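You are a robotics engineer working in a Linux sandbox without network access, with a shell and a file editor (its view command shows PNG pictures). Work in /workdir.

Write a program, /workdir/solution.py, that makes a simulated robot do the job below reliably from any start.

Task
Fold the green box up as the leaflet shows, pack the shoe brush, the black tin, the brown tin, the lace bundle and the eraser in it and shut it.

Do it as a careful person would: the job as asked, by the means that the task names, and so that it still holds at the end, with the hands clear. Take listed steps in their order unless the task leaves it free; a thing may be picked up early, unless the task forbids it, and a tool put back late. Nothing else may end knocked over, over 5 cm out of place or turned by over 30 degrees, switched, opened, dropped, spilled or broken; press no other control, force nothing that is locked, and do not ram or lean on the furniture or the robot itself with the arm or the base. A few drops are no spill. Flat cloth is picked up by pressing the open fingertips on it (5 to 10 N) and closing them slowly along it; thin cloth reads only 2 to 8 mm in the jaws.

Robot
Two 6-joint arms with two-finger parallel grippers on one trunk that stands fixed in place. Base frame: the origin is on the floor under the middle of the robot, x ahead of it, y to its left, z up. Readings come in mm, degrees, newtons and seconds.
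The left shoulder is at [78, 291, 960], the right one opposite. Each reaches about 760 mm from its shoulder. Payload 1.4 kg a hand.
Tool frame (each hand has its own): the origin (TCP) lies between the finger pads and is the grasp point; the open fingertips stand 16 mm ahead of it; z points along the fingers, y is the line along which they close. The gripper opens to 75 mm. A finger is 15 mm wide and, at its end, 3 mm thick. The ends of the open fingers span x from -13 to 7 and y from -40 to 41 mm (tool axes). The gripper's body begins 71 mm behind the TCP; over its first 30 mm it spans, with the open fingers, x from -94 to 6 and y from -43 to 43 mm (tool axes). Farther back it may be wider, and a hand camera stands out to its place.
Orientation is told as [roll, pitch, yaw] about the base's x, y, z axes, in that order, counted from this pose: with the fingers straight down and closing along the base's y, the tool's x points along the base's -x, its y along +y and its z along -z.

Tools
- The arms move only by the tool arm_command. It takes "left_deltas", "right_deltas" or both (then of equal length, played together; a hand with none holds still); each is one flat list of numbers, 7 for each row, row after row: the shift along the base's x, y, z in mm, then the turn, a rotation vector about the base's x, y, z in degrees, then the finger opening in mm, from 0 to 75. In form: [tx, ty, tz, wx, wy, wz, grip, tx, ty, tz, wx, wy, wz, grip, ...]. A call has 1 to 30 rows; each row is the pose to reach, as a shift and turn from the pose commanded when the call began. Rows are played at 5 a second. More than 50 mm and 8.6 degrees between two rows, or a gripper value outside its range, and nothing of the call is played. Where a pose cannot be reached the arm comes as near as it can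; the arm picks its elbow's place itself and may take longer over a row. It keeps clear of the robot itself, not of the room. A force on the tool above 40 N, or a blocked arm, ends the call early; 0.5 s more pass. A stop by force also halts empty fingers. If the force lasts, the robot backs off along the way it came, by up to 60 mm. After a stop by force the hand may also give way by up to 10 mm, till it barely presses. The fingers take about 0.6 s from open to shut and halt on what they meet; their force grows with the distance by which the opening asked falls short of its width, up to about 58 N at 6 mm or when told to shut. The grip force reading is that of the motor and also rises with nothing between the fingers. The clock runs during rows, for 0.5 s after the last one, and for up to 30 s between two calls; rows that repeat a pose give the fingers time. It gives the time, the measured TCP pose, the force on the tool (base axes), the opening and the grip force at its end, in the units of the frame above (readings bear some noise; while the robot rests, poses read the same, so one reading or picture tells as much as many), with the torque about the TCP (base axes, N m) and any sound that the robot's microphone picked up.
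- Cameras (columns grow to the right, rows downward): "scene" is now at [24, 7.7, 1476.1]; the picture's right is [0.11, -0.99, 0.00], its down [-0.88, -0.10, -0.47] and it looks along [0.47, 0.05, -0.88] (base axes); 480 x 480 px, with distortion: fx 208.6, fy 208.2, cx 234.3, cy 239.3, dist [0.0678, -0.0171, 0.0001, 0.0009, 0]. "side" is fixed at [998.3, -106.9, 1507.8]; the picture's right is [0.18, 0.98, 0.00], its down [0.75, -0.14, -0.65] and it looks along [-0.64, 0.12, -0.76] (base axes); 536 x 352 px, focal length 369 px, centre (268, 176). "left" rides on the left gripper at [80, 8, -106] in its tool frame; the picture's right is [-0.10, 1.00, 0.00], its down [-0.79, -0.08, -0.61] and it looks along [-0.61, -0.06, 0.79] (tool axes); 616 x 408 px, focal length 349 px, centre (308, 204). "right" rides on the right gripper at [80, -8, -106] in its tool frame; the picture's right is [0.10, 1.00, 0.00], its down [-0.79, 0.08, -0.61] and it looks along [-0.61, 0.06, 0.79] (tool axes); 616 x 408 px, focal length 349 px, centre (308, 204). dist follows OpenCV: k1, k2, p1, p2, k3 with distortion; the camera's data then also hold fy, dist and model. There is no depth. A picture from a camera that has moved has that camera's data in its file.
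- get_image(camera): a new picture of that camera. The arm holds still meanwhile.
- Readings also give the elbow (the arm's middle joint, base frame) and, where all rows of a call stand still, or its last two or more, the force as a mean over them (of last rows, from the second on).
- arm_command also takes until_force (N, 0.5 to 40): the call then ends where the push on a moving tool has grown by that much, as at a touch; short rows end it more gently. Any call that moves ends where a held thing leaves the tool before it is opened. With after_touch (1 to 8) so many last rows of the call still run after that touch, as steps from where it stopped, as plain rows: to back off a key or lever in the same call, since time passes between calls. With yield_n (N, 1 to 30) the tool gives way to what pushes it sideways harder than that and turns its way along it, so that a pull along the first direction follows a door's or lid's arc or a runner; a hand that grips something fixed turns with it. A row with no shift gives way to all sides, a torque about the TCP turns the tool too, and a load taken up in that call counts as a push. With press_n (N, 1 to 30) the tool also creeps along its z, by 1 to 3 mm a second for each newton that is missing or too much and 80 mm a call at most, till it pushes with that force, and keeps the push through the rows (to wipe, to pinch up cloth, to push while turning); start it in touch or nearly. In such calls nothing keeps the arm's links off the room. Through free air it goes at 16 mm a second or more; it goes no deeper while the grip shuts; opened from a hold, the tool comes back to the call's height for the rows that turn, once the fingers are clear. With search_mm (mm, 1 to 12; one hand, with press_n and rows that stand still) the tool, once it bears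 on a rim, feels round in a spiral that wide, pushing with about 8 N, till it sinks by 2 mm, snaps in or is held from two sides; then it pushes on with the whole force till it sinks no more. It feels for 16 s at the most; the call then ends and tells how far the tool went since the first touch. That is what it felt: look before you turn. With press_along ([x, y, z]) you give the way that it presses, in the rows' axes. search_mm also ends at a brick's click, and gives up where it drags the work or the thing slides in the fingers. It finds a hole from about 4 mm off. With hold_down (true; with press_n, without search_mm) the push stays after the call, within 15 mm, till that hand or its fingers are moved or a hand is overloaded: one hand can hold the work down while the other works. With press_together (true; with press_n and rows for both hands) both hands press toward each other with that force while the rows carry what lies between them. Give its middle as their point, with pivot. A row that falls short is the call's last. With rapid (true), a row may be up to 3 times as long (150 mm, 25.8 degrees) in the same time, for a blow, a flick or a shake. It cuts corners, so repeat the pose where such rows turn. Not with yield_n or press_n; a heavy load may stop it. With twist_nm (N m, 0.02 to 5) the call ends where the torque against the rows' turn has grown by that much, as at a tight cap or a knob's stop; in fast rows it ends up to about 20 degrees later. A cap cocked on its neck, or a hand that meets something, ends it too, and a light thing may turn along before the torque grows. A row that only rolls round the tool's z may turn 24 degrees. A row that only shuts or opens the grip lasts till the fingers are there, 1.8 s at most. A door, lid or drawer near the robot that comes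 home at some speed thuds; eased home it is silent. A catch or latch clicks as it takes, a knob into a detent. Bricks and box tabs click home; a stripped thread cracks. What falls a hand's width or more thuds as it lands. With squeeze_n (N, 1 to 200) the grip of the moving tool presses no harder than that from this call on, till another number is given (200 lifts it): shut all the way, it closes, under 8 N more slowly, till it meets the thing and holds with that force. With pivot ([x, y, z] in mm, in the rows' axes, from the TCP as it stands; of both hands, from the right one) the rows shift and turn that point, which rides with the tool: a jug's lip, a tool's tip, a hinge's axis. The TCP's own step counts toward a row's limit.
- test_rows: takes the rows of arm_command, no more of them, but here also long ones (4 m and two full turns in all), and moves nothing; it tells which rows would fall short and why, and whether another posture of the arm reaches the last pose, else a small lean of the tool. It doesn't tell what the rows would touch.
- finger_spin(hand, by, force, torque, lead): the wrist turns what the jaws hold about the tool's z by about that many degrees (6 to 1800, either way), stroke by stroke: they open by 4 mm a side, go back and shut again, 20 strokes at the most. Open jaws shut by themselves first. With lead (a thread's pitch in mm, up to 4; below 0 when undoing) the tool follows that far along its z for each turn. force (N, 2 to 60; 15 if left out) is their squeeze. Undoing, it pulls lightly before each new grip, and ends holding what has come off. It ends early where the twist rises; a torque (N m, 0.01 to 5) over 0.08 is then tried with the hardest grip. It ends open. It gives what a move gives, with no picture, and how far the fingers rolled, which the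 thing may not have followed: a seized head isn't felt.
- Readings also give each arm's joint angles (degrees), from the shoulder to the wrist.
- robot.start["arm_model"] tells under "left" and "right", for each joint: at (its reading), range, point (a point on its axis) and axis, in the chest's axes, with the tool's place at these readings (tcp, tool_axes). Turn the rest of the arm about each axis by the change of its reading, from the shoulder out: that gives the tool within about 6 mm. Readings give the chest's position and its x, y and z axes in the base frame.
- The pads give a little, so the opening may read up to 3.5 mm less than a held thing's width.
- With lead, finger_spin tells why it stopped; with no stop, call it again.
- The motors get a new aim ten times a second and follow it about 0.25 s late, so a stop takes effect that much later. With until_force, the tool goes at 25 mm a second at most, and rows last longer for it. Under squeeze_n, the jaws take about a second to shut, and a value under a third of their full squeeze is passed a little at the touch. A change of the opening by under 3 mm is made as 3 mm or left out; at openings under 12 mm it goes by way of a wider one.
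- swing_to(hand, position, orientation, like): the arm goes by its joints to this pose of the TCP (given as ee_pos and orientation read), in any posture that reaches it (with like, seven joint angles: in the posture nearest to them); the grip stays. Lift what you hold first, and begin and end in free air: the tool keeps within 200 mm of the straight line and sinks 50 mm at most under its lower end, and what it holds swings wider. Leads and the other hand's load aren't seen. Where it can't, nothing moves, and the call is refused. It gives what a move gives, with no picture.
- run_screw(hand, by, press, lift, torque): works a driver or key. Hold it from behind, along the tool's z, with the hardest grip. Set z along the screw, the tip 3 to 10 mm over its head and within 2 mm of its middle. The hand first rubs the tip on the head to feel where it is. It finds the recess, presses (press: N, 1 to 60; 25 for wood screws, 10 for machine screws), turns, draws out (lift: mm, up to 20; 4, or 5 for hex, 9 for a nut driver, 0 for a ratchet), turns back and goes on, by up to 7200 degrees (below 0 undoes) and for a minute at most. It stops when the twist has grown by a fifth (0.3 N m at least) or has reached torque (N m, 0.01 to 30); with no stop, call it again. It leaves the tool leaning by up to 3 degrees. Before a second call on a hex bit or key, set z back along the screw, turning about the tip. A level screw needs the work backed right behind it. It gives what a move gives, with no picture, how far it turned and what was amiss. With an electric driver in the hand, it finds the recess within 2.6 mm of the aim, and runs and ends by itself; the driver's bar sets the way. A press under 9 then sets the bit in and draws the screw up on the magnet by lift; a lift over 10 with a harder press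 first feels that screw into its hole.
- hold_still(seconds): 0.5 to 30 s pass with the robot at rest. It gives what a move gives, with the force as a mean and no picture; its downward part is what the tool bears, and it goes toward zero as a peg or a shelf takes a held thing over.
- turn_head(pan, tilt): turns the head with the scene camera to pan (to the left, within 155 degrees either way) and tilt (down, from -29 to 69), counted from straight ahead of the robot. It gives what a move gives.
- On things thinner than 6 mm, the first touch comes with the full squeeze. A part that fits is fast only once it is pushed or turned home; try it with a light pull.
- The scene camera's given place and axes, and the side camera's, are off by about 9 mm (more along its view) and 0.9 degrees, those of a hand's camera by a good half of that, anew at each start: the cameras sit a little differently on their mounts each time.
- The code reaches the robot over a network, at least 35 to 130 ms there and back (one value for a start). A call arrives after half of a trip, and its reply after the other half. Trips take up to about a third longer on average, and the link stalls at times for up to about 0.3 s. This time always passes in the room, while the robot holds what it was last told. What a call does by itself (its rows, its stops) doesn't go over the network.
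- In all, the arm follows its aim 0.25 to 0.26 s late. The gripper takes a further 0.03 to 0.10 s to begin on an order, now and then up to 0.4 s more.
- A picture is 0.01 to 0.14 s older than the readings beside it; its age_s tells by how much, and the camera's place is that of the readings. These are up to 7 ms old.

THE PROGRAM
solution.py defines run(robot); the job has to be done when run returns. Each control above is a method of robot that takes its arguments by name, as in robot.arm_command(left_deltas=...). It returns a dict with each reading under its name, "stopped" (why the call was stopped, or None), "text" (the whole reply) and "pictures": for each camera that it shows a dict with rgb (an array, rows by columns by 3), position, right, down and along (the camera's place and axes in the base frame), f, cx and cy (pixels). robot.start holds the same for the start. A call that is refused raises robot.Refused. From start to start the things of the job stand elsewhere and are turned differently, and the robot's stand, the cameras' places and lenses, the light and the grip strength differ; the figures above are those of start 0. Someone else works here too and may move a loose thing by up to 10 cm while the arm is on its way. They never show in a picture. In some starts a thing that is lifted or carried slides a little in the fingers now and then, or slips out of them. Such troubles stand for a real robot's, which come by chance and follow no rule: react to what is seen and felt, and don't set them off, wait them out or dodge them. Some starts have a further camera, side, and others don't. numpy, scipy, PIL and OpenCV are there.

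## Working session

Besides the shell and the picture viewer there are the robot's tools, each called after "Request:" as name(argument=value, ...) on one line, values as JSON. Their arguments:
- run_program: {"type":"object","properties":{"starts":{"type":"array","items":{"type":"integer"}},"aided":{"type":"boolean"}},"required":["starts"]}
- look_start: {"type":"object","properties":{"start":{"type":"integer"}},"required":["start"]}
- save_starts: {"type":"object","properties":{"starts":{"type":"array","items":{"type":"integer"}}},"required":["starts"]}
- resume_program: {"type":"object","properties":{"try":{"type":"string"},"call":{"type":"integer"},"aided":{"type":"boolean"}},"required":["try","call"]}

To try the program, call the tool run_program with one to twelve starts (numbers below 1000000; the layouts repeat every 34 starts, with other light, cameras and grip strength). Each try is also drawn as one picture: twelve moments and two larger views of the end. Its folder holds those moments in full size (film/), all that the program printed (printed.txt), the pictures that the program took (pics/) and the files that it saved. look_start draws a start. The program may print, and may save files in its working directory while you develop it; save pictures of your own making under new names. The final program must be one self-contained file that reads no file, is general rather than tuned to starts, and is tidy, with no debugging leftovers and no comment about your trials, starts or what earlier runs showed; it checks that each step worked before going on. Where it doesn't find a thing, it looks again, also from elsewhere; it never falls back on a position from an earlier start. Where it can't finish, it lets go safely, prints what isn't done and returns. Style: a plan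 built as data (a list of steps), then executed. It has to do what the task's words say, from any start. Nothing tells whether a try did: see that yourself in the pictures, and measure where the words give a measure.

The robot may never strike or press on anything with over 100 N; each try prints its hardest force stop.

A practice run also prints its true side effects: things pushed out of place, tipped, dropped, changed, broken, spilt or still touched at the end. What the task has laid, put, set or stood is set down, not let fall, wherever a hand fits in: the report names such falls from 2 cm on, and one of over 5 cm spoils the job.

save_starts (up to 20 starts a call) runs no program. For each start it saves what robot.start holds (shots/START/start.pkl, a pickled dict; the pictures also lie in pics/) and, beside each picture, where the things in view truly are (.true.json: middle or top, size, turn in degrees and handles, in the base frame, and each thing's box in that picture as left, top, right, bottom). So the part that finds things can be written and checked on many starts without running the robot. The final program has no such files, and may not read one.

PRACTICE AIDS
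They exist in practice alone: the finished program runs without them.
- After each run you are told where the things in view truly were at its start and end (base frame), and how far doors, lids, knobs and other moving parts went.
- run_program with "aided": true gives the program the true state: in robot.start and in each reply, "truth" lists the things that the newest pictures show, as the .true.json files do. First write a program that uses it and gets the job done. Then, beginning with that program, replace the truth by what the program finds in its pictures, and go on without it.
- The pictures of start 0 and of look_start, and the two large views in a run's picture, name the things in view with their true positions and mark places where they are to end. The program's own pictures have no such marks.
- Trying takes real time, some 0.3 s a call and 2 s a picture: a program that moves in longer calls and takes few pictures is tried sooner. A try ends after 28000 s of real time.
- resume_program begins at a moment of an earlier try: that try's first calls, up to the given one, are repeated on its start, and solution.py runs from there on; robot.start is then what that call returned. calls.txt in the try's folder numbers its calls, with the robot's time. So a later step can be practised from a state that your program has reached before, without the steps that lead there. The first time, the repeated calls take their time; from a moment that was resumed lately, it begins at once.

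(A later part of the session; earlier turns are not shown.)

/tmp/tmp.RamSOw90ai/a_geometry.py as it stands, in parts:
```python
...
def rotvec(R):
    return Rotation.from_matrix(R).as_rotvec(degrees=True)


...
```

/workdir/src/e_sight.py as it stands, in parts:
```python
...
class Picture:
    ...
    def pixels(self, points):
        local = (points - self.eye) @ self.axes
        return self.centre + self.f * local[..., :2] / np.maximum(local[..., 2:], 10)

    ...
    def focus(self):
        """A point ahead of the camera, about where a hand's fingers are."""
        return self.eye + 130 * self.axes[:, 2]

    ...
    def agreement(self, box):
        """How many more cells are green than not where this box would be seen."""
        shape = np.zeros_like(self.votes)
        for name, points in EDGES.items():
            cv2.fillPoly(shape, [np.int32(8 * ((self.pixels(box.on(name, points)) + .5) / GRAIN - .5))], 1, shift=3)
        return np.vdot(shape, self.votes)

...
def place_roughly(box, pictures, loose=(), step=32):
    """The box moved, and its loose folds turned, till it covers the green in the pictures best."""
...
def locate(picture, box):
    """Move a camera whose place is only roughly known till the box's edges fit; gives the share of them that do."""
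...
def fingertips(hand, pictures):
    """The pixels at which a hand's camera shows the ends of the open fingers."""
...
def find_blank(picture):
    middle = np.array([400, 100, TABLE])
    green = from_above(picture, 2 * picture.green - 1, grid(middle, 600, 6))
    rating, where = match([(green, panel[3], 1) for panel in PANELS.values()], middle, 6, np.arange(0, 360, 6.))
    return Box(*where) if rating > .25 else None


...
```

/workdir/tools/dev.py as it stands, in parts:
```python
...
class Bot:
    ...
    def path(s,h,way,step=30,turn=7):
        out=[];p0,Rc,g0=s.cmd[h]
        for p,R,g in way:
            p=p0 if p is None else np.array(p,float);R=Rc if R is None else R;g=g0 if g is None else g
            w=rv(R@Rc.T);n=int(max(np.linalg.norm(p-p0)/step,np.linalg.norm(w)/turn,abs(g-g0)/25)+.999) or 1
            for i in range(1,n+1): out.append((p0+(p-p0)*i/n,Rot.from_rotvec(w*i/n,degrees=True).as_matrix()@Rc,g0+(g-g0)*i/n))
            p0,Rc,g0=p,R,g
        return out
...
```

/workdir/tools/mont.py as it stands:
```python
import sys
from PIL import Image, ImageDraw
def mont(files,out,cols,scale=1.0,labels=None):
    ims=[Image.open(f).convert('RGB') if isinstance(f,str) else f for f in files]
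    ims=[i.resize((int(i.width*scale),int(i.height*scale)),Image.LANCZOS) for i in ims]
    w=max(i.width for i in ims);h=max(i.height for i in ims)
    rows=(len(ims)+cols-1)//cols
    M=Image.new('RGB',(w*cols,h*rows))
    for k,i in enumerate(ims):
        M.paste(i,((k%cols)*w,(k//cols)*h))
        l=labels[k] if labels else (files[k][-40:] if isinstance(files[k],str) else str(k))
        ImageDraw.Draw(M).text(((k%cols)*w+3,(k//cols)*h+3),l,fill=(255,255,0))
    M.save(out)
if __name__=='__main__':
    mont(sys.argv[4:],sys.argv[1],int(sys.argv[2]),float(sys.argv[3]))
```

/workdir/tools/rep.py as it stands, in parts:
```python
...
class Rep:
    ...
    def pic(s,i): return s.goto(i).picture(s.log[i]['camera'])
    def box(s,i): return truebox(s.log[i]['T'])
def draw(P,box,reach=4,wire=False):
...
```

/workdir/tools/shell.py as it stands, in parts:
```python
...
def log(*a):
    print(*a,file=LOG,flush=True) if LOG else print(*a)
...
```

Request:
run_program(starts=[0,1,4,5,7,12,17,24], aided=true)

```text
start 0: the program ran to its end; ended at 401 s after 202 calls; force stops 0; side effects: none; picture: runs/081_start0/film.png
truly, at the start (base frame, mm): green box middle [334.0, 229.0, 741.0], turned 37.0 degrees; shoe brush middle [620.0, -55.0, 760.0], turned -33.0 degrees; green box inside top [333.0, 230.0, 743.0], turned 37.0 degrees; black tin middle [635.0, 49.0, 759.0], turned -33.0 degrees; brown tin middle [710.0, -1.0, 759.0], turned -33.0 degrees; lace bundle middle [532.0, -117.0, 758.0], turned -33.0 degrees; eraser middle [614.0, -171.0, 759.0], turned -33.0 degrees; green box left side middle [232.0, 151.0, 741.0], turned to 0.0 degrees (shut 90.0, open 0.0); green box left front ear middle [304.0, 58.0, 741.0], turned to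 -0.0 degrees (shut 90.0, open 0.0); green box front wall middle [406.0, 135.0, 741.0], turned to -0.0 degrees (shut 90.0, open 0.0); green box wall top middle [424.0, 111.0, 741.0], turned to -0.0 degrees (shut 90.0, open 0.0); green box inner wall middle [442.0, 88.0, 741.0], turned to -0.0 degrees (shut 90.0, open 0.0); green box left back ear middle [161.0, 244.0, 741.0], turned to 0.0 degrees (shut 90.0, open 0.0); green box back wall middle [262.0, 323.0, 741.0], turned to -0.0 degrees (shut 90.0, open 0.0); green box right side middle [436.0, 307.0, 741.0], turned to 0.0 degrees (shut 90.0, open 0.0); green box right front ear middle [507.0, 213.0, 741.0], turned to -0.0 degrees (shut 90.0, open 0.0)
truly, at the end (base frame, mm): green box middle [334.0, 229.0, 741.0], turned 37.0 degrees; shoe brush middle [620.0, -55.0, 760.0], turned -33.0 degrees; green box inside top [333.0, 230.0, 743.0], turned 37.0 degrees; black tin middle [635.0, 49.0, 759.0], turned -33.0 degrees; brown tin middle [710.0, -1.0, 759.0], turned -33.0 degrees; lace bundle middle [532.0, -117.0, 758.0], turned -33.0 degrees; eraser middle [614.0, -171.0, 759.0], turned -33.0 degrees; green box lid middle [193.0, 412.0, 741.0], turned to 0.0 degrees (shut 90.0, open 0.0); green box right lid wing middle [285.0, 487.0, 741.0], turned to 0.0 degrees (shut 90.0, open 0.0); green box lid flap middle [127.0, 499.0, 741.0], turned to 0.0 degrees (shut 90.0, open 0.0); green box back wall middle [262.0, 323.0, 741.0], turned to -0.0 degrees (shut 90.0, open 0.0); green box right back ear middle [364.0, 400.0, 741.0], turned to 0.0 degrees (shut 90.0, open 0.0); green box left lid wing middle [98.0, 344.0, 741.0], turned to 0.0 degrees (shut 90.0, open 0.0); green box left back ear middle [161.0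, 244.0, 741.0], turned to 0.0 degrees (shut 90.0, open 0.0); yellow duster middle [370.0, 666.0, 756.0], its own corners [[408.0, 772.0, 741.0], [469.0, 674.0, 741.0], [448.0, 602.0, 771.0], [288.0, 590.0, 741.0]], 36% lying open; green box right side middle [436.0, 307.0, 741.0], turned to 0.0 degrees (shut 90.0, open 0.0)
truly, parts that move: green box left side turns from 90 (shut) to 0 (open) degrees: 0 at the start, 0 to 0 on the way, 0 at the end; green box left front ear turns from 90 (shut) to 0 (open) degrees: -0 at the start, -0 to -0 on the way, -0 at the end; green box front wall turns from 90 (shut) to 0 (open) degrees: -0 at the start, -0 to -0 on the way, -0 at the end; green box wall top turns from 90 (shut) to 0 (open) degrees: -0 at the start, -0 to -0 on the way, -0 at the end; green box inner wall turns from 90 (shut) to 0 (open) degrees: -0 at the start, -0 to -0 on the way, -0 at the end; green box left back ear turns from 90 (shut) to 0 (open) degrees: 0 at the start, 0 to 0 on the way, 0 at the end; green box back wall turns from 90 (shut) to 0 (open) degrees: -0 at the start, -0 to -0 on the way, -0 at the end; green box right side turns from 90 (shut) to 0 (open) degrees: 0 at the start, 0 to 0 on the way, 0 at the end
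stopped at -1: could not get ready t=401 real=498

start 1: the program ran to its end; ended at 1714 s after 887 calls; force stops 0; side effects: none; picture: runs/081_start1/film.png
truly, at the start (base frame, mm): green box middle [345.0, 188.0, 741.0], turned 59.0 degrees; shoe brush middle [599.0, -74.0, 760.0], turned -45.0 degrees; green box inside top [344.0, 189.0, 743.0], turned 59.0 degrees; black tin middle [635.0, 25.0, 759.0], turned -45.0 degrees; brown tin middle [698.0, -39.0, 759.0], turned -45.0 degrees; lace bundle middle [500.0, -116.0, 758.0], turned -45.0 degrees; eraser middle [569.0, -186.0, 759.0], turned -45.0 degrees; green box left side middle [279.0, 78.0, 741.0], turned to 0.0 degrees (shut 90.0, open 0.0); green box back wall middle [244.0, 249.0, 741.0], turned to -0.0 degrees (shut 90.0, open 0.0); green box left back ear middle [178.0, 139.0, 741.0], turned to 0.0 degrees (shut 90.0, open 0.0); green box front wall middle [447.0, 127.0, 741.0], turned to -0.0 degrees (shut 90.0, open 0.0); green box left front ear middle [380.0, 17.0, 741.0], turned to -0.0 degrees (shut 90.0, open 0.0); green box wall top middle [472.0, 111.0, 741.0], turned to -0.0 degrees (shut 90.0, open 0.0); green box right side middle [411.0, 298.0, 741.0], turned to 0.0 degrees (shut 90.0, open 0.0); green box right back ear middle [311.0, 358.0, 741.0], turned to 0.0 degrees (shut 90.0, open 0.0); green box inner wall middle [497.0, 96.0, 741.0], turned to -0.0 degrees (shut 90.0, open 0.0)
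truly, at the end (base frame, mm): green box middle [411.0, 222.0, 741.0], turned 23.0 degrees; shoe brush middle [457.0, 202.0, 754.0], turned -157.0 degrees; green box inside top [410.0, 223.0, 743.0], turned 23.0 degrees; black tin middle [452.0, 274.0, 753.0], turned -15.0 degrees; brown tin middle [400.0, 251.0, 753.0], turned -42.0 degrees; lace bundle middle [358.0, 175.0, 752.0], turned -68.0 degrees; eraser middle [338.0, 245.0, 753.0], turned -70.0 degrees; green box left back ear middle [310.0, 275.0, 768.0], turned to 89.5 degrees (shut 90.0, open 0.0); green box back wall middle [375.0, 307.0, 768.0], turned to 87.8 degrees (shut 90.0, open 0.0); green box right back ear middle [443.0, 331.0, 767.0], turned to 89.5 degrees (shut 90.0, open 0.0); yellow duster middle [370.0, 666.0, 756.0], its own corners [[408.0, 771.0, 741.0], [469.0, 673.0, 741.0], [448.0, 602.0, 771.0], [288.0, 590.0, 741.0]], 36% lying open; green box lid middle [408.0, 228.0, 791.0], turned to 94.3 degrees (shut 90.0, open 0.0); green box left lid wing middle [321.0, 188.0, 770.0], turned to 93.4 degrees (shut 90.0, open 0.0); green box left side middle [317.0, 182.0, 768.0], turned to 89.7 degrees (shut 90.0, open 0.0); red flannel middle [186.0, 760.0, 758.0], its own corners [[110.0, 757.0, 741.0], [207.0, 703.0, 741.0], [314.0, 782.0, 741.0], [147.0, 878.0, 741.0]], 35% lying open; yellow left-foot shoe last middle [536.0, -663.0, 1074.0], turned 141.0 degrees
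truly, parts that move: green box left side turns from 90 (shut) to 0 (open) degrees: 0 at the start, 0 to 146.9 on the way, 89.7 at the end; green box back wall turns from 90 (shut) to 0 (open) degrees: -0 at the start, -0.8 to 87.8 on the way, 87.8 at the end; green box left back ear turns from 90 (shut) to 0 (open) degrees: 0 at the start, -12.8 to 148.3 on the way, 89.5 at the end; green box front wall turns from 90 (shut) to 0 (open) degrees: -0 at the start, -0 to 92.2 on the way, 89.5 at the end; green box left front ear turns from 90 (shut) to 0 (open) degrees: -0 at the start, -27.9 to 145.6 on the way, 89.6 at the end; green box wall top turns from 90 (shut) to 0 (open) degrees: -0 at the start, -0 to 98 on the way, 89.6 at the end; green box right side turns from 90 (shut) to 0 (open) degrees: 0 at the start, 0 to 149.2 on the way, 91.2 at the end; green box right back ear turns from 90 (shut) to 0 (open) degrees: 0 at the start, -19.5 to 145 on the way, 89.5 at the end
finished t=1714 real=2506

start 4: the program ran to its end; ended at 1740 s after 849 calls; force stops 0; side effects: none; picture: runs/081_start4/film.png
truly, at the start (base frame, mm): green box middle [358.0, 151.0, 741.0], turned 46.0 degrees; shoe brush middle [638.0, -108.0, 760.0], turned -44.0 degrees; green box inside top [357.0, 152.0, 743.0], turned 46.0 degrees; black tin middle [672.0, -9.0, 759.0], turned -44.0 degrees; brown tin middle [737.0, -71.0, 759.0], turned -44.0 degrees; lace bundle middle [540.0, -153.0, 758.0], turned -44.0 degrees; eraser middle [611.0, -221.0, 759.0], turned -44.0 degrees; green box left side middle [269.0, 59.0, 741.0], turned to 0.0 degrees (shut 90.0, open 0.0); green box left back ear middle [185.0, 141.0, 741.0], turned to 0.0 degrees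 (shut 90.0, open 0.0); green box back wall middle [274.0, 233.0, 741.0], turned to -0.0 degrees (shut 90.0, open 0.0); green box left front ear middle [353.0, -23.0, 741.0], turned to -0.0 degrees (shut 90.0, open 0.0); green box left lid wing middle [108.0, 230.0, 741.0], turned to 0.0 degrees (shut 90.0, open 0.0); green box front wall middle [443.0, 68.0, 741.0], turned to -0.0 degrees (shut 90.0, open 0.0); green box lid middle [193.0, 312.0, 741.0], turned to 0.0 degrees (shut 90.0, open 0.0); green box wall top middle [464.0, 47.0, 741.0], turned to -0.0 degrees (shut 90.0, open 0.0); green box right side middle [448.0, 242.0, 741.0], turned to 0.0 degrees (shut 90.0, open 0.0)
truly, at the end (base frame, mm): green box middle [395.0, 187.0, 741.0], turned 22.0 degrees; shoe brush middle [445.0, 172.0, 754.0], turned 25.0 degrees; green box inside top [394.0, 188.0, 743.0], turned 22.0 degrees; black tin middle [441.0, 240.0, 753.0], turned -11.0 degrees; brown tin middle [381.0, 215.0, 753.0], turned -32.0 degrees; lace bundle middle [324.0, 190.0, 752.0], turned -68.0 degrees; eraser middle [348.0, 128.0, 753.0], turned 112.0 degrees; yellow duster middle [370.0, 595.0, 756.0], its own corners [[408.0, 701.0, 741.0], [469.0, 603.0, 741.0], [448.0, 531.0, 771.0], [288.0, 519.0, 741.0]], 36% lying open; green box back wall middle [361.0, 273.0, 768.0], turned to 87.7 degrees (shut 90.0, open 0.0); green box left back ear middle [295.0, 242.0, 768.0], turned to 89.5 degrees (shut 90.0, open 0.0); red flannel middle [186.0, 689.0, 758.0], its own corners [[110.0, 687.0, 741.0], [207.0, 632.0, 741.0], [314.0, 711.0, 741.0], [147.0, 807.0, 741.0]], 35% lying open; green box right back ear middle [429.0, 296.0, 767.0], turned to 89.5 degrees (shut 90.0, open 0.0); green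 box lid middle [392.0, 193.0, 792.0], turned to 94.2 degrees (shut 90.0, open 0.0); green box left lid wing middle [304.0, 155.0, 771.0], turned to 93.1 degrees (shut 90.0, open 0.0); green box left side middle [300.0, 149.0, 768.0], turned to 89.6 degrees (shut 90.0, open 0.0); green box right lid wing middle [484.0, 227.0, 771.0], turned to 88.7 degrees (shut 90.0, open 0.0)
truly, parts that move: green box left side turns from 90 (shut) to 0 (open) degrees: 0 at the start, 0 to 146.9 on the way, 89.6 at the end; green box left back ear turns from 90 (shut) to 0 (open) degrees: 0 at the start, -13.1 to 147.4 on the way, 89.5 at the end; green box back wall turns from 90 (shut) to 0 (open) degrees: -0 at the start, -0.8 to 87.7 on the way, 87.7 at the end; green box left front ear turns from 90 (shut) to 0 (open) degrees: -0 at the start, -28 to 146.3 on the way, 89.6 at the end; green box left lid wing turns from 90 (shut) to 0 (open) degrees: 0 at the start, 0 to 157.6 on the way, 93.1 at the end; green box front wall turns from 90 (shut) to 0 (open) degrees: -0 at the start, -0 to 90.5 on the way, 89.5 at the end; green box lid turns from 90 (shut) to 0 (open) degrees: 0 at the start, -1 to 94.2 on the way, 94.2 at the end; green box wall top turns from 90 (shut) to 0 (open) degrees: -0 at the start, -0 to 98.4 on the way, 89.8 at the end
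finished t=1740 real=2619

start 5: the program ran to its end; ended at 1037 s after 530 calls; force stops 0; side effects: none; picture: runs/081_start5/film.png
truly, at the start (base frame, mm): green box middle [292.0, 162.0, 741.0], turned 47.0 degrees; shoe brush middle [493.0, -93.0, 760.0], turned -44.0 degrees; green box inside top [290.0, 163.0, 743.0], turned 47.0 degrees; black tin middle [527.0, 6.0, 759.0], turned -44.0 degrees; brown tin middle [592.0, -56.0, 759.0], turned -44.0 degrees; lace bundle middle [395.0, -137.0, 758.0], turned -44.0 degrees; eraser middle [466.0, -205.0, 759.0], turned -44.0 degrees; green box left front ear middle [292.0, -12.0, 741.0], turned to -0.0 degrees (shut 90.0, open 0.0); goods board middle [490.0, -97.0, 744.0], turned -44.0 degrees; green box front wall middle [379.0, 82.0, 741.0], turned to -0.0 degrees (shut 90.0, open 0.0); green box inner wall middle [422.0, 42.0, 741.0], turned to -0.0 degrees (shut 90.0, open 0.0); green box left side middle [205.0, 67.0, 741.0], turned to 0.0 degrees (shut 90.0, open 0.0); green box wall top middle [401.0, 61.0, 741.0], turned to -0.0 degrees (shut 90.0, open 0.0); green box right side middle [378.0, 256.0, 741.0], turned to 0.0 degrees (shut 90.0, open 0.0); green box back wall middle [204.0, 242.0, 741.0], turned to -0.0 degrees (shut 90.0, open 0.0); green box right front ear middle [465.0, 176.0, 741.0], turned to -0.0 degrees (shut 90.0, open 0.0)
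truly, at the end (base frame, mm): green box middle [290.0, 201.0, 742.0], turned 48.0 degrees; shoe brush middle [493.0, -93.0, 760.0], turned -44.0 degrees; green box inside top [289.0, 202.0, 743.0], turned 48.0 degrees; black tin middle [527.0, 6.0, 759.0], turned -44.0 degrees; brown tin middle [592.0, -56.0, 759.0], turned -44.0 degrees; lace bundle middle [395.0, -137.0, 758.0], turned -44.0 degrees; eraser middle [466.0, -205.0, 759.0], turned -44.0 degrees; green box right lid wing middle [196.0, 446.0, 742.0], turned to 0.1 degrees (shut 90.0, open 0.0); green box right back ear middle [272.0, 315.0, 768.0], turned to 86.6 degrees (shut 90.0, open 0.0); green box lid middle [119.0, 357.0, 741.0], turned to 0.1 degrees (shut 90.0, open 0.0); yellow duster middle [264.0, 631.0, 756.0], its own corners [[302.0, 736.0, 741.0], [363.0, 638.0, 741.0], [342.0, 566.0, 771.0], [182.0, 555.0, 741.0]], 36% lying open; green box back wall middle [203.0, 281.0, 742.0], turned to -0.1 degrees (shut 90.0, open 0.0); green box right side middle [358.0, 276.0, 768.0], turned to 90.0 degrees (shut 90.0, open 0.0); yellow right-foot shoe last middle [522.0, -607.0, 1074.0], turned 144.0 degrees; green box left back ear middle [130.0, 199.0, 768.0], turned to -13.5 degrees (shut 90.0, open 0.0); box leaflet middle [504.0, 326.0, 873.0], turned -44.0 degrees
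truly, parts that move: green box left front ear turns from 90 (shut) to 0 (open) degrees: -0 at the start, -29.5 to 147.4 on the way, 89.6 at the end; green box front wall turns from 90 (shut) to 0 (open) degrees: -0 at the start, -0 to 90.5 on the way, 89.5 at the end; green box inner wall turns from 90 (shut) to 0 (open) degrees: -0 at the start, -0 to 110.1 on the way, 88.9 at the end; green box left side turns from 90 (shut) to 0 (open) degrees: 0 at the start, 0 to 147.3 on the way, 89.2 at the end; green box wall top turns from 90 (shut) to 0 (open) degrees: -0 at the start, -0.1 to 97.8 on the way, 90.3 at the end; green box right side turns from 90 (shut) to 0 (open) degrees: 0 at the start, 0 to 153 on the way, 90 at the end; green box back wall turns from 90 (shut) to 0 (open) degrees: -0 at the start, -1.3 to 0.9 on the way, -0.1 at the end; green box right front ear turns from 90 (shut) to 0 (open) degrees: -0 at the start, -51.4 to 144.8 on the way, 89.6 at the end
stopped at 9: could not fold the left back ear in t=1036 real=1557

start 7: the program ran to its end; ended at 2062 s after 1042 calls; force stops 5, the hardest at 46 N; side effects: none; picture: runs/081_start7/film.png
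truly, at the start (base frame, mm): green box middle [278.0, 148.0, 741.0], turned 39.0 degrees; shoe brush middle [539.0, -106.0, 760.0], turned -53.0 degrees; green box inside top [277.0, 149.0, 743.0], turned 39.0 degrees; black tin middle [587.0, -13.0, 759.0], turned -53.0 degrees; brown tin middle [641.0, -84.0, 759.0], turned -53.0 degrees; lace bundle middle [435.0, -134.0, 758.0], turned -53.0 degrees; eraser middle [494.0, -212.0, 759.0], turned -53.0 degrees; green box front wall middle [352.0, 56.0, 741.0], turned to -0.0 degrees (shut 90.0, open 0.0); green box wall top middle [371.0, 33.0, 741.0], turned to -0.0 degrees (shut 90.0, open 0.0); green box inner wall middle [390.0, 10.0, 741.0], turned to -0.0 degrees (shut 90.0, open 0.0); green box right side middle [377.0, 229.0, 741.0], turned to 0.0 degrees (shut 90.0, open 0.0); green box left side middle [178.0, 67.0, 741.0], turned to 0.0 degrees (shut 90.0, open 0.0); green box right front ear middle [451.0, 138.0, 741.0], turned to -0.0 degrees (shut 90.0, open 0.0); green box left front ear middle [253.0, -24.0, 741.0], turned to -0.0 degrees (shut 90.0, open 0.0); green box back wall middle [203.0, 240.0, 741.0], turned to -0.0 degrees (shut 90.0, open 0.0); goods board middle [535.0, -109.0, 744.0], turned -53.0 degrees
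truly, at the end (base frame, mm): green box middle [288.0, 238.0, 741.0], turned -24.0 degrees; shoe brush middle [254.0, 265.0, 754.0], turned 165.0 degrees; green box inside top [289.0, 240.0, 743.0], turned -24.0 degrees; black tin middle [242.0, 315.0, 753.0], turned -89.0 degrees; brown tin middle [297.0, 303.0, 753.0], turned -102.0 degrees; lace bundle middle [336.0, 273.0, 752.0], turned 68.0 degrees; eraser middle [337.0, 215.0, 753.0], turned -114.0 degrees; green box left back ear middle [257.0, 348.0, 768.0], turned to 89.5 degrees (shut 90.0, open 0.0); green box left lid wing middle [199.0, 279.0, 793.0], turned to 88.6 degrees (shut 90.0, open 0.0); green box back wall middle [325.0, 324.0, 768.0], turned to 86.5 degrees (shut 90.0, open 0.0); green box left side middle [195.0, 279.0, 768.0], turned to 90.6 degrees (shut 90.0, open 0.0); green box lid middle [292.0, 247.0, 813.0], turned to 81.3 degrees (shut 90.0, open 0.0); yellow duster middle [264.0, 631.0, 756.0], its own corners [[302.0, 736.0, 741.0], [363.0, 638.0, 741.0], [342.0, 566.0, 771.0], [182.0, 555.0, 741.0]], 36% lying open; green box lid flap middle [256.0, 166.0, 809.0], turned to 92.1 degrees (shut 90.0, open 0.0); green box left front ear middle [187.0, 186.0, 768.0], turned to 89.6 degrees (shut 90.0, open 0.0); yellow right-foot shoe last middle [522.0, -607.0, 1074.0], turned 144.0 degrees
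truly, parts that move: green box front wall turns from 90 (shut) to 0 (open) degrees: -0 at the start, -0.4 to 90.5 on the way, 89.5 at the end; green box wall top turns from 90 (shut) to 0 (open) degrees: -0 at the start, -0 to 98.3 on the way, 89.1 at the end; green box inner wall turns from 90 (shut) to 0 (open) degrees: -0 at the start, -0 to 109.9 on the way, 90.1 at the end; green box right side turns from 90 (shut) to 0 (open) degrees: 0 at the start, 0 to 158.6 on the way, 91.4 at the end; green box left side turns from 90 (shut) to 0 (open) degrees: 0 at the start, 0 to 147.5 on the way, 90.6 at the end; green box right front ear turns from 90 (shut) to 0 (open) degrees: -0 at the start, -70.6 to 146.1 on the way, 89.6 at the end; green box left front ear turns from 90 (shut) to 0 (open) degrees: -0 at the start, -30.7 to 145.6 on the way, 89.6 at the end; green box back wall turns from 90 (shut) to 0 (open) degrees: -0 at the start, -7.4 to 86.5 on the way, 86.5 at the end
finished t=2062 real=3186

start 12: the program ran to its end; ended at 1481 s after 692 calls; force stops 0; side effects: none; picture: runs/081_start12/film.png
truly, at the start (base frame, mm): green box middle [339.0, 81.0, 741.0], turned 39.0 degrees; shoe brush middle [586.0, -159.0, 760.0], turned -49.0 degrees; green box inside top [338.0, 82.0, 743.0], turned 39.0 degrees; black tin middle [628.0, -63.0, 759.0], turned -49.0 degrees; brown tin middle [687.0, -131.0, 759.0], turned -49.0 degrees; lace bundle middle [484.0, -194.0, 758.0], turned -49.0 degrees; eraser middle [548.0, -268.0, 759.0], turned -49.0 degrees; green box left side middle [239.0, 0.0, 741.0], turned to 0.0 degrees (shut 90.0, open 0.0); green box back wall middle [264.0, 173.0, 741.0], turned to -0.0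 degrees (shut 90.0, open 0.0); green box left back ear middle [165.0, 92.0, 741.0], turned to 0.0 degrees (shut 90.0, open 0.0); green box left front ear middle [313.0, -91.0, 741.0], turned to -0.0 degrees (shut 90.0, open 0.0); green box front wall middle [413.0, -11.0, 741.0], turned to -0.0 degrees (shut 90.0, open 0.0); green box right side middle [438.0, 161.0, 741.0], turned to 0.0 degrees (shut 90.0, open 0.0); green box right back ear middle [364.0, 253.0, 741.0], turned to 0.0 degrees (shut 90.0, open 0.0); green box lid middle [193.0, 261.0, 741.0], turned to 0.0 degrees (shut 90.0, open 0.0); green box wall top middle [432.0, -34.0, 741.0], turned to -0.0 degrees (shut 90.0, open 0.0)
truly, at the end (base frame, mm): green box middle [382.0, 45.0, 741.0], turned -3.0 degrees; shoe brush middle [586.0, -159.0, 760.0], turned -49.0 degrees; green box inside top [382.0, 46.0, 743.0], turned -3.0 degrees; black tin middle [628.0, -63.0, 759.0], turned -49.0 degrees; brown tin middle [687.0, -131.0, 759.0], turned -49.0 degrees; lace bundle middle [484.0, -194.0, 758.0], turned -49.0 degrees; eraser middle [548.0, -268.0, 759.0], turned -49.0 degrees; green box lid flap middle [397.0, 321.0, 872.0], turned to 75.6 degrees (shut 90.0, open 0.0); green box left lid wing middle [297.0, 255.0, 820.0], turned to 90.8 degrees (shut 90.0, open 0.0); yellow duster middle [335.0, 560.0, 756.0], its own corners [[373.0, 665.0, 741.0], [434.0, 567.0, 741.0], [413.0, 496.0, 771.0], [253.0, 484.0, 741.0]], 36% lying open; green box lid middle [394.0, 259.0, 801.0], turned to 25.8 degrees (shut 90.0, open 0.0); red flannel middle [151.0, 654.0, 758.0], its own corners [[74.0, 651.0, 741.0], [172.0, 597.0, 741.0], [278.0, 676.0, 741.0], [111.0, 771.0, 741.0]], 35% lying open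; green box right lid wing middle [489.0, 244.0, 820.0], turned to 93.7 degrees (shut 90.0, open 0.0); green box left back ear middle [315.0, 138.0, 767.0], turned to 87.2 degrees (shut 90.0, open 0.0); green box back wall middle [388.0, 162.0, 746.0], turned to 9.8 degrees (shut 90.0, open 0.0); green box wall top middle [377.0, -44.0, 795.0], turned to 77.2 degrees (shut 90.0, open 0.0)
truly, parts that move: green box left side turns from 90 (shut) to 0 (open) degrees: 0 at the start, 0 to 146.6 on the way, 91.3 at the end; green box back wall turns from 90 (shut) to 0 (open) degrees: -0 at the start, -1.1 to 29.8 on the way, 9.8 at the end; green box left back ear turns from 90 (shut) to 0 (open) degrees: 0 at the start, -14.2 to 147.4 on the way, 87.2 at the end; green box left front ear turns from 90 (shut) to 0 (open) degrees: -0 at the start, -27.9 to 145.7 on the way, 89.6 at the end; green box front wall turns from 90 (shut) to 0 (open) degrees: -0 at the start, -0 to 90.7 on the way, 89.6 at the end; green box right side turns from 90 (shut) to 0 (open) degrees: 0 at the start, 0 to 148.1 on the way, 89.2 at the end; green box right back ear turns from 90 (shut) to 0 (open) degrees: 0 at the start, -33.4 to 145.7 on the way, 85.2 at the end; green box lid turns from 90 (shut) to 0 (open) degrees: 0 at the start, -0.1 to 64.7 on the way, 25.8 at the end
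stopped at 15: could not pack the shoe brush t=1481 real=2252

start 17: the program ran to its end; ended at 2019 s after 1037 calls; force stops 1, the hardest at 40 N; side effects: none; picture: runs/081_start17/film.png
truly, at the start (base frame, mm): green box middle [313.0, 106.0, 741.0], turned 23.0 degrees; shoe brush middle [615.0, -148.0, 760.0], turned -59.0 degrees; green box inside top [312.0, 108.0, 743.0], turned 23.0 degrees; black tin middle [673.0, -61.0, 759.0], turned -59.0 degrees; brown tin middle [720.0, -138.0, 759.0], turned -59.0 degrees; lace bundle middle [509.0, -166.0, 758.0], turned -59.0 degrees; eraser middle [559.0, -250.0, 759.0], turned -59.0 degrees; green box left side middle [195.0, 55.0, 741.0], turned to 0.0 degrees (shut 90.0, open 0.0); green box left front ear middle [241.0, -53.0, 741.0], turned to -0.0 degrees (shut 90.0, open 0.0); green box front wall middle [359.0, -3.0, 741.0], turned to -0.0 degrees (shut 90.0, open 0.0); green box wall top middle [371.0, -30.0, 741.0], turned to -0.0 degrees (shut 90.0, open 0.0); green box inner wall middle [383.0, -57.0, 741.0], turned to -0.0 degrees (shut 90.0, open 0.0); green box left back ear middle [149.0, 164.0, 741.0], turned to 0.0 degrees (shut 90.0, open 0.0); green box back wall middle [266.0, 215.0, 741.0], turned to -0.0 degrees (shut 90.0, open 0.0); green box right side middle [431.0, 156.0, 741.0], turned to 0.0 degrees (shut 90.0, open 0.0); green box right front ear middle [477.0, 48.0, 741.0], turned to -0.0 degrees (shut 90.0, open 0.0)
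truly, at the end (base frame, mm): green box middle [457.0, 84.0, 741.0], turned 66.0 degrees; shoe brush middle [507.0, 103.0, 754.0], turned 63.0 degrees; green box inside top [455.0, 85.0, 743.0], turned 66.0 degrees; black tin middle [453.0, 159.0, 753.0], turned 14.0 degrees; brown tin middle [720.0, -138.0, 759.0], turned -59.0 degrees; lace bundle middle [509.0, -166.0, 758.0], turned -59.0 degrees; eraser middle [559.0, -250.0, 759.0], turned -59.0 degrees; yellow duster middle [335.0, 560.0, 756.0], its own corners [[373.0, 665.0, 741.0], [434.0, 567.0, 741.0], [413.0, 496.0, 771.0], [253.0, 484.0, 741.0]], 36% lying open; green box right lid wing middle [356.0, 233.0, 862.0], turned to 94.2 degrees (shut 90.0, open 0.0); green box lid flap middle [285.0, 160.0, 944.0], turned to 74.4 degrees (shut 90.0, open 0.0); red flannel middle [151.0, 654.0, 758.0], its own corners [[74.0, 651.0, 741.0], [172.0, 597.0, 741.0], [278.0, 676.0, 741.0], [111.0, 771.0, 741.0]], 35% lying open; green box lid middle [301.0, 153.0, 851.0], turned to 31.6 degrees (shut 90.0, open 0.0); green box right back ear middle [404.0, 187.0, 768.0], turned to 85.9 degrees (shut 90.0, open 0.0); green box left lid wing middle [278.0, 58.0, 862.0], turned to 94.5 degrees (shut 90.0, open 0.0); green box back wall middle [353.0, 130.0, 757.0], turned to 34.5 degrees (shut 90.0, open 0.0); box leaflet middle [572.0, 288.0, 873.0], turned -44.0 degrees
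truly, parts that move: green box left side turns from 90 (shut) to 0 (open) degrees: 0 at the start, 0 to 147.6 on the way, 89.9 at the end; green box left front ear turns from 90 (shut) to 0 (open) degrees: -0 at the start, -30.9 to 145.9 on the way, 89.6 at the end; green box front wall turns from 90 (shut) to 0 (open) degrees: -0 at the start, -0.1 to 90.5 on the way, 89.5 at the end; green box wall top turns from 90 (shut) to 0 (open) degrees: -0 at the start, -0.7 to 98.4 on the way, 89.2 at the end; green box inner wall turns from 90 (shut) to 0 (open) degrees: -0 at the start, -1.6 to 109.9 on the way, 90.1 at the end; green box left back ear turns from 90 (shut) to 0 (open) degrees: 0 at the start, -14.1 to 147 on the way, 87.1 at the end; green box back wall turns from 90 (shut) to 0 (open) degrees: -0 at the start, -1.4 to 73.9 on the way, 34.5 at the end; green box right side turns from 90 (shut) to 0 (open) degrees: 0 at the start, 0 to 149.7 on the way, 89.2 at the end
stopped at 16: could not pack the black tin t=2019 real=2981

start 24: the program ran to its end; ended at 1231 s after 633 calls; force stops 1, the hardest at 40 N; side effects: none; picture: runs/081_start24/film.png
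truly, at the start (base frame, mm): green box middle [308.0, 225.0, 741.0], turned 40.0 degrees; shoe brush middle [538.0, 10.0, 760.0], turned 130.0 degrees; green box inside top [307.0, 226.0, 743.0], turned 40.0 degrees; black tin middle [495.0, -85.0, 759.0], turned 130.0 degrees; brown tin middle [436.0, -17.0, 759.0], turned 130.0 degrees; lace bundle middle [640.0, 44.0, 758.0], turned 130.0 degrees; eraser middle [577.0, 119.0, 759.0], turned 130.0 degrees; green box left front ear middle [284.0, 52.0, 741.0], turned to -0.0 degrees (shut 90.0, open 0.0); green box right side middle [407.0, 306.0, 741.0], turned to 0.0 degrees (shut 90.0, open 0.0); green box back wall middle [233.0, 316.0, 741.0], turned to -0.0 degrees (shut 90.0, open 0.0); green box front wall middle [383.0, 133.0, 741.0], turned to -0.0 degrees (shut 90.0, open 0.0); green box left side middle [209.0, 143.0, 741.0], turned to 0.0 degrees (shut 90.0, open 0.0); green box wall top middle [402.0, 110.0, 741.0], turned to -0.0 degrees (shut 90.0, open 0.0); green box right back ear middle [332.0, 397.0, 741.0], turned to 0.0 degrees (shut 90.0, open 0.0); green box right front ear middle [482.0, 216.0, 741.0], turned to -0.0 degrees (shut 90.0, open 0.0); green box inner wall middle [421.0, 88.0, 741.0], turned to -0.0 degrees (shut 90.0, open 0.0)
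truly, at the end (base frame, mm): green box middle [307.0, 177.0, 741.0], turned 68.0 degrees; shoe brush middle [538.0, 10.0, 760.0], turned 130.0 degrees; green box inside top [306.0, 178.0, 743.0], turned 68.0 degrees; black tin middle [495.0, -85.0, 759.0], turned 130.0 degrees; brown tin middle [437.0, -17.0, 759.0], turned 130.0 degrees; lace bundle middle [640.0, 44.0, 758.0], turned 130.0 degrees; eraser middle [577.0, 119.0, 759.0], turned 130.0 degrees; green box right back ear middle [246.0, 328.0, 768.0], turned to -31.1 degrees (shut 90.0, open 0.0); green box right lid wing middle [133.0, 374.0, 742.0], turned to 0.7 degrees (shut 90.0, open 0.0); yellow right-foot shoe last middle [522.0, -536.0, 1074.0], turned 144.0 degrees; green box right side middle [345.0, 272.0, 768.0], turned to 89.1 degrees (shut 90.0, open 0.0); green box lid middle [93.0, 263.0, 742.0], turned to -0.1 degrees (shut 90.0, open 0.0); yellow duster middle [264.0, 701.0, 756.0], its own corners [[302.0, 807.0, 741.0], [363.0, 709.0, 741.0], [342.0, 637.0, 771.0], [182.0, 625.0, 741.0]], 36% lying open; green box back wall middle [198.0, 221.0, 742.0], turned to 0.0 degrees (shut 90.0, open 0.0); green box lid flap middle [-8.0, 303.0, 742.0], turned to 0.0 degrees (shut 90.0, open 0.0); box leaflet middle [542.0, 425.0, 873.0], turned -41.0 degrees
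truly, parts that move: green box left front ear turns from 90 (shut) to 0 (open) degrees: -0 at the start, -27.9 to 146.5 on the way, 86.8 at the end; green box right side turns from 90 (shut) to 0 (open) degrees: 0 at the start, 0 to 156 on the way, 89.1 at the end; green box back wall turns from 90 (shut) to 0 (open) degrees: -0 at the start, -0.3 to 2.3 on the way, 0 at the end; green box front wall turns from 90 (shut) to 0 (open) degrees: -0 at the start, -4.2 to 90.7 on the way, 16.7 at the end; green box left side turns from 90 (shut) to 0 (open) degrees: 0 at the start, 0 to 146.8 on the way, 84.7 at the end; green box wall top turns from 90 (shut) to 0 (open) degrees: -0 at the start, -0 to 141.3 on the way, 76.9 at the end; green box right back ear turns from 90 (shut) to 0 (open) degrees: 0 at the start, -62.3 to 0 on the way, -31.1 at the end; green box right front ear turns from 90 (shut) to 0 (open) degrees: -0 at the start, -60.3 to 145.8 on the way, 86.5 at the end
stopped at 8: could not roll the front wall over its ears and lock it t=1231 real=1858
```

```bash
cd /workdir; cut -c1-150 runs/081_start0/log.txt | head; cat > /tmp/c.py <<'E'
import sys;sys.path.insert(0,'/workdir/tools')
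from rep import *
R=Rep('081_start0')
ims=[];V={}
for i in range(1,21):
    P=R.pic(i);B=R.B;e0,a0=P.eye,P.axes;c=R.log[i]['camera']
    if c=='scene': print(i,(R.log[i+1]['box'][0]-R.box(i).where).round(1));continue
    s=locate(P,B.box);V.setdefault(c,[]).append(P)
    print(i,c[0],round(s,2),(P.focus()-e0-130*a0[:,2]).round(),rotvec(P.axes@a0.T).round(1))
for h in B.hands:
    cam=copy.copy(V[h.name][0]);cam.eye,cam.axes=h.mount
    print(h.name,(fingertips(h,V[h.name])-cam.pixels(FINGER_ENDS)).round(1).ravel())
E
./py /tmp/c.py
```

```text
getting ready: the blank was not seen well, or has been moved
getting ready: the blank was not seen well, or has been moved
getting ready: the blank was not seen well, or has been moved
getting ready: the blank was not seen well, or has been moved
stopped at -1: could not get ready
1 l 0.31 [-30.  11.   4.] [ 1.7  1.3 -0.6]
2 l 0.41 [-41.  27.  -4.] [ 1.8 -2.  -1.3]
3 l 0.55 [11.  2. 10.] [-0.3  0.1  1.1]
4 l 0.47 [ 16. -13.  -8.] [ 3.1 -0.4  3.1]
5 l 0.5 [-59.   4.  24.] [4.2 3.1 1.6]
6 l 0.51 [-53.   9.  21.] [3.6 3.8 0.6]
7 l 0.44 [-10. -17. -20.] [ 1.7 -1.5  1. ]
8 l 0.42 [  4. -54. -10.] [5.1 0.2 2.4]
9 l 0.36 [-21. -29. -24.] [4.1 0.8 2.6]
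10 r 0.54 [-2.  9. -7.] [1.4 1.7 2.8]
11 r 0.63 [ 1.  5. 14.] [-2.   4.   2.4]
12 r 0.56 [-7.  7. -5.] [-0.4  1.7  2.4]
13 r 0.35 [ -4.  -6. -27.] [5.5 2.5 4.5]
14 r 0.34 [-26.  -7.   0.] [-1.3 -1.4 -3.9]
15 r 0.51 [-19. -41. -32.] [ 6.8 -2.6  2.4]
16 r 0.57 [-37.  -4. -16.] [ 3.7 -2.7  1.7]
17 r 0.52 [ -9. -10. -28.] [ 2.3 -0.2  4.4]
18 r 0.51 [ -0.  -5. -33.] [ 3.6 -1.1  4.9]
19 [-131.9  127.3  182.7]
20 [-131.9  127.3  182.7]
left [ -4.7 -13.2   2.4 -12.7]
right [1.7 9.2 1.1 8.4]
```

```bash
cd /workdir; cat > /tmp/c.py <<'E'
import sys;sys.path.insert(0,'/workdir/tools')
from rep import *
R=Rep('081_start0')
P=R.pic(0);b=find_blank(P);t=R.box(0);print(b.where,t.where,P.agreement(b),P.agreement(t),P.agreement(place_roughly(t,[P],step=8)),P.agreement(place_roughly(b,[P],step=8)))
mont([draw(P,b,wire=True),Image.fromarray(np.uint8(255*P.green*P.clear))],'v/a.png',2,1.2)
E
./py /tmp/c.py
```

```text
[202.  358.  219.6] [334. 229.  37.] 327.8639 278.73575 310.40128 331.5569
```

View /workdir/v/a.png

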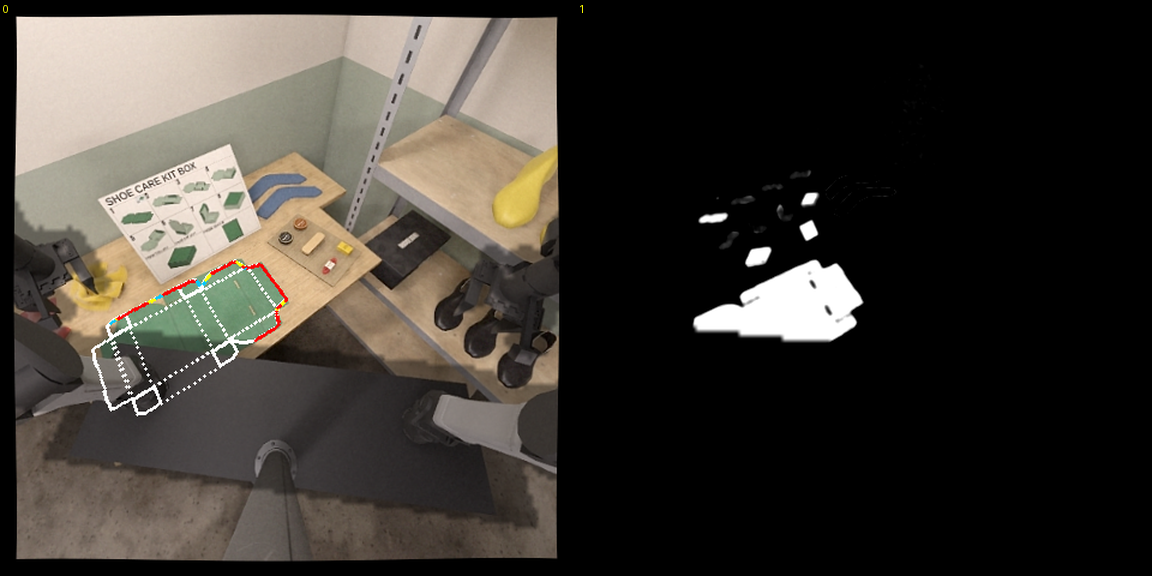

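```bash
cd /workdir; grep -v '^    #' runs/081_start5/log.txt | cut -c1-170 | awk '/^9 fold/{p=1} p' | head -40; echo; grep -v '^    #' runs/081_start24/log.txt | cut -c1-170 | awk '/^4 fold/{p=1} p' | head -60
```

```text
9 fold the left back ear in #450 t=924 real=1359 cpu=94 rows=2789
fold the left back ear in: the hands find no room to work
  #456 see 0.91 p149 ~15.0 [290. 201.  48.] e [ 0. -1.  0.] lbe=-14-1 
  #459 see 0.91 p152 ~15.0 [290. 201.  48.] e [ 0. -1.  0.] lbe=-14-1 
  #464 see 0.95 p155 ~15.0 [290. 201.  48.] e [ 2. -0. -0.] lbe=-14-1 
fold the left back ear in: the hands find no room to work
  #470 see 0.94 p158 ~15.0 [290. 201.  48.] e [ 2. -0. -0.] lbe=-14-1 
  #473 see 0.95 p161 ~15.0 [290. 201.  48.] e [ 2. -0. -0.] lbe=-14-1 
  #476 see 0.94 p164 ~15.0 [290. 201.  48.] e [ 2.  0. -0.] lbe=-14-1 
fold the left back ear in: the hands find no room to work
  #479 see 0.93 p167 ~15.0 [290. 201.  48.] e [ 2.  0. -0.] lbe=-14-1 
  #483 see 0.94 p170 ~15.0 [290. 201.  48.] e [ 1.  0. -0.] lbe=-14-1 
  #488 see 0.91 p173 ~15.0 [290. 201.  48.] e [ 0.  0. -0.] lbe=-14-1 
fold the left back ear in: the hands find no room to work
  #493 see 0.91 p176 ~15.0 [290. 201.  48.] e [ 1. -1. -0.] lbe=-14-1 
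  #499 see 0.91 p179 ~15.0 [290. 201.  48.] e [1. 1. 0.] lbe=-14-1 
  #502 see 0.91 p182 ~14.9 [290. 201.  48.] e [1. 2. 0.] lbe=-14+0 
fold the left back ear in: the hands find no room to work
  #507 see 0.91 p185 ~14.9 [290. 201.  48.] e [1. 2. 0.] lbe=-14+2 
  #512 see 0.92 p188 ~15.0 [290. 201.  48.] e [1. 0. 0.] lbe=-14+2 rfe=90-8 
  #515 see 0.92 p191 ~15.0 [290. 201.  48.] e [0. 0. 0.] lbe=-14+2 rfe=90-8 
fold the left back ear in: the hands find no room to work
  #520 see 0.90 p194 ~14.9 [290. 201.  48.] e [1. 2. 0.] lbe=-14+3 rfe=90-8 
  #523 see 0.90 p197 ~14.8 [290. 201.  48.] e [1. 2. 0.] lbe=-14+4 
  #528 see 0.90 p200 ~15.0 [290. 201.  48.] e [-1. -0. -0.] lbe=-14+4 
stopped at 9: could not fold the left back ear in

4 fold the right front ear in #191 t=391 real=547 cpu=41 rows=1240
  go l16 [pinching, right front ear, (143.0, -132.0), -180.0, -1, 95, {right: 87}] (array([-65.,   0.]), 33)
  #196 see 0.90 p64 [280. 219.  78.] e [ 1.  2. -1.] rbe=-32+53 
  #211 see 0.88 p67 ~1.7 [280. 221.  78.] e [ 3.  2. -1.] rfe=55-2 rbe=-32+53 
  shift [42. 34. -2.]
  go l30 [carrying, left, 0, -15, 1] None
  #217 see 0.83 p70 [280. 221.  78.] e [ 1.  1. -1.] rbe=-32+53 
  #228 see 0.82 p73 [325. 254.  76.] e [ 2.  1. -1.] rbe=-32+53 
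  go l21 [pinching, right front ear, (143.0, -132.0), -180.0, 1, 120, {right: 87}] (array([-65.,  50.]), 45)
  #234 see 0.83 p76 [325. 254.  76.] e [ 2.  1. -1.] rbe=-32+53 
  #250 see 0.84 p79 ~1.6 [325. 255.  76.] e [ 3.  1. -0.] rfe=70-1 rbe=-32+53 
  go l17 [pinching, right front ear, (143.0, -132.0), -180.0, 1, 146, {right: 87}] (array([-20.,  50.]), 346)
  #257 see 0.85 p82 [325. 255.  76.] e [ 3. -0. -1.] rbe=-32+53 
  #274 see 0.87 p85 ~1.0 [326. 255.  76.] e [ 3. -0. -1.] rfe=86-0 rbe=-31+53 
5 fold the left front ear in #274 t=560 real=811 cpu=52 rows=1728
  go l14 [pinching, left front ear, (-143.0, -132.0), -0.0, 1, 95, {left: 87}] (array([-20.,   0.]), 333)
  #282 see 0.84 p88 [326. 255.  76.] e [ 2.  0. -1.] rbe=-31+53 
  #300 see 0.89 p91 ~1.3 [326. 255.  76.] e [ 4.  0. -1.] lfe=55-1 rbe=-31+53 
  go l16 [pinching, left front ear, (-143.0, -132.0), -0.0, -1, 120, {left: 87}] (array([-20.,  50.]), 189)
fold the left front ear in: a move was cut short: right hand out of reach, approached as far as the arm can: row 22 (row 22: the arm would meet the other arm; short by 20
  #306 see 0.86 p94 ~0.9 [326. 255.  76.] e [ 3.  0. -1.] lfe=55-2 rbe=-31+53 
  shift [  8.  16. -22.]
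  go l30 [carrying, left, 40, 0, 1] None
  #311 see 0.89 p97 [326. 255.  76.] e [ 3. -0. -1.] rbe=-31+53 
  #322 see 0.70 p100 [335. 271.  54.] e [ 2. -1. -0.] rbe=-31+53 
  go r30 [pinching, left front ear, (-143.0, -132.0), -14.999999999999998, 1, 146, {left: 87}] (array([-20., 118.]), 400)
  #329 see 0.77 p103 [335. 271.  54.] e [-0. -1. -0.] rbe=-31+53 
  #346 see 0.76 p106 ~1.1 [335. 271.  54.] e [ 3.  0. -0.] lfe=87-2 rbe=-31+54 
6 fold the right back ear in #346 t=699 real=1001 cpu=66 rows=2122
  go l15 [pinching, right back ear, (143.0, 132.0), 180.0, -1, 146, {right: 87}] (array([ -65., -118.]), 343)
  #352 see 0.70 p109 [335. 271.  54.] e [ 3.  1. -1.] rbe=-31+54 
fold the right back ear in: the fingers did not get hold of the card
  #365 see 0.76 p112 ~4.7 [335. 271.  54.] e [ 1.  1. -0.] rbe=-31+117 
  #368 see 0.75 p115 ~4.8 [335. 271.  54.] e [ 1.  1. -0.] rbe=-31+119 
  #373 see 0.76 p118 ~4.1 [335. 271.  54.] e [ 2.  2. -1.] rbe=-31+117 
7 raise the front wall #373 t=729 real=1040 cpu=68 rows=2215
  shift [-26.  16.   3.]
  go r30 [carrying, left, 40, -30, -1] None
  #388 see 0.74 p124 [311. 285.  57.] e [ 3.  1. -1.] rbe=-31+117 
  go r12 [lifting, front, inner, (-85, -203.3), -1, 0, 20, ((13.5, 8.5), (42, 4), (88, 3))] (array([-20.,  40.]), 412)
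  #394 see 0.72 p127 [311. 285.  57.] e [ 0.  2. -0.] rbe=-31+117 
  #418 see 0.78 p130 ~1.0 [311. 285.  57.] e [ 3.  0. -1.] front=51-1 rbe=-31+117 
8 roll the front wall over its ears and lock it #418 t=833 real=1205 cpu=88 rows=2499
  shift [   5. -117.   15.]
  go l30 [carrying, right, -40, -30, -1] None
  #422 see 0.76 p133 [311. 285.  57.] e [ 3.  0. -1.] rbe=-31+117 
  #432 see 0.85 p136 [312. 170.  71.] e [ 4. -1.  0.] rbe=-31+117 
  go r22 [rolling, -65, -1, 20] (array([60., 40.]), 122)
  #437 see 0.82 p139 [312. 170.  71.] e [ 3. -2.  0.] rbe=-31+117 
roll the front wall over its ears and lock it: the fingers did not get hold of the front wall
  #457 see 0.74 p142 ~2.9 ~8.7 [312. 170.  71.] e [ 6. -0.  0.] front=52+8 top=55-16 inner=45-16 rbe=-31+117 
  #461 see 0.87 p145 ~0.8 ~5.5 [312. 170.  71.] e [1. 0. 0.] front=52-2 inner=45+1 rbe=-31+117 
  #467 see 0.82 p148 ~1.4 ~7.6 [312. 170.  71.] e [ 3.  2. -0.] front=52-2 inner=45-2 rbe=-31+117 
  go l17 [rolling, 65, 1, -20] (array([-20.,  40.]), 45)
roll the front wall over its ears and lock it: the fingers did not get hold of the front wall
  #493 see 0.84 p154 ~0.8 ~4.0 [312. 170.  71.] e [3. 1. 0.] front=32-0 inner=23-0 rbe=-31+117 
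  go r17 [rolling, -35, -1, 20] (array([60.,  0.]), 278)
  #498 see 0.81 p157 [312. 170.  71.] e [1. 1. 0.] rbe=-31+117 
roll the front wall over its ears and lock it: the fingers did not get hold of the front wall
   ! 510 ['stopped in row 3 (left hand): the force on the tool passed its limit at 40 N (the readings are from after the ']
```

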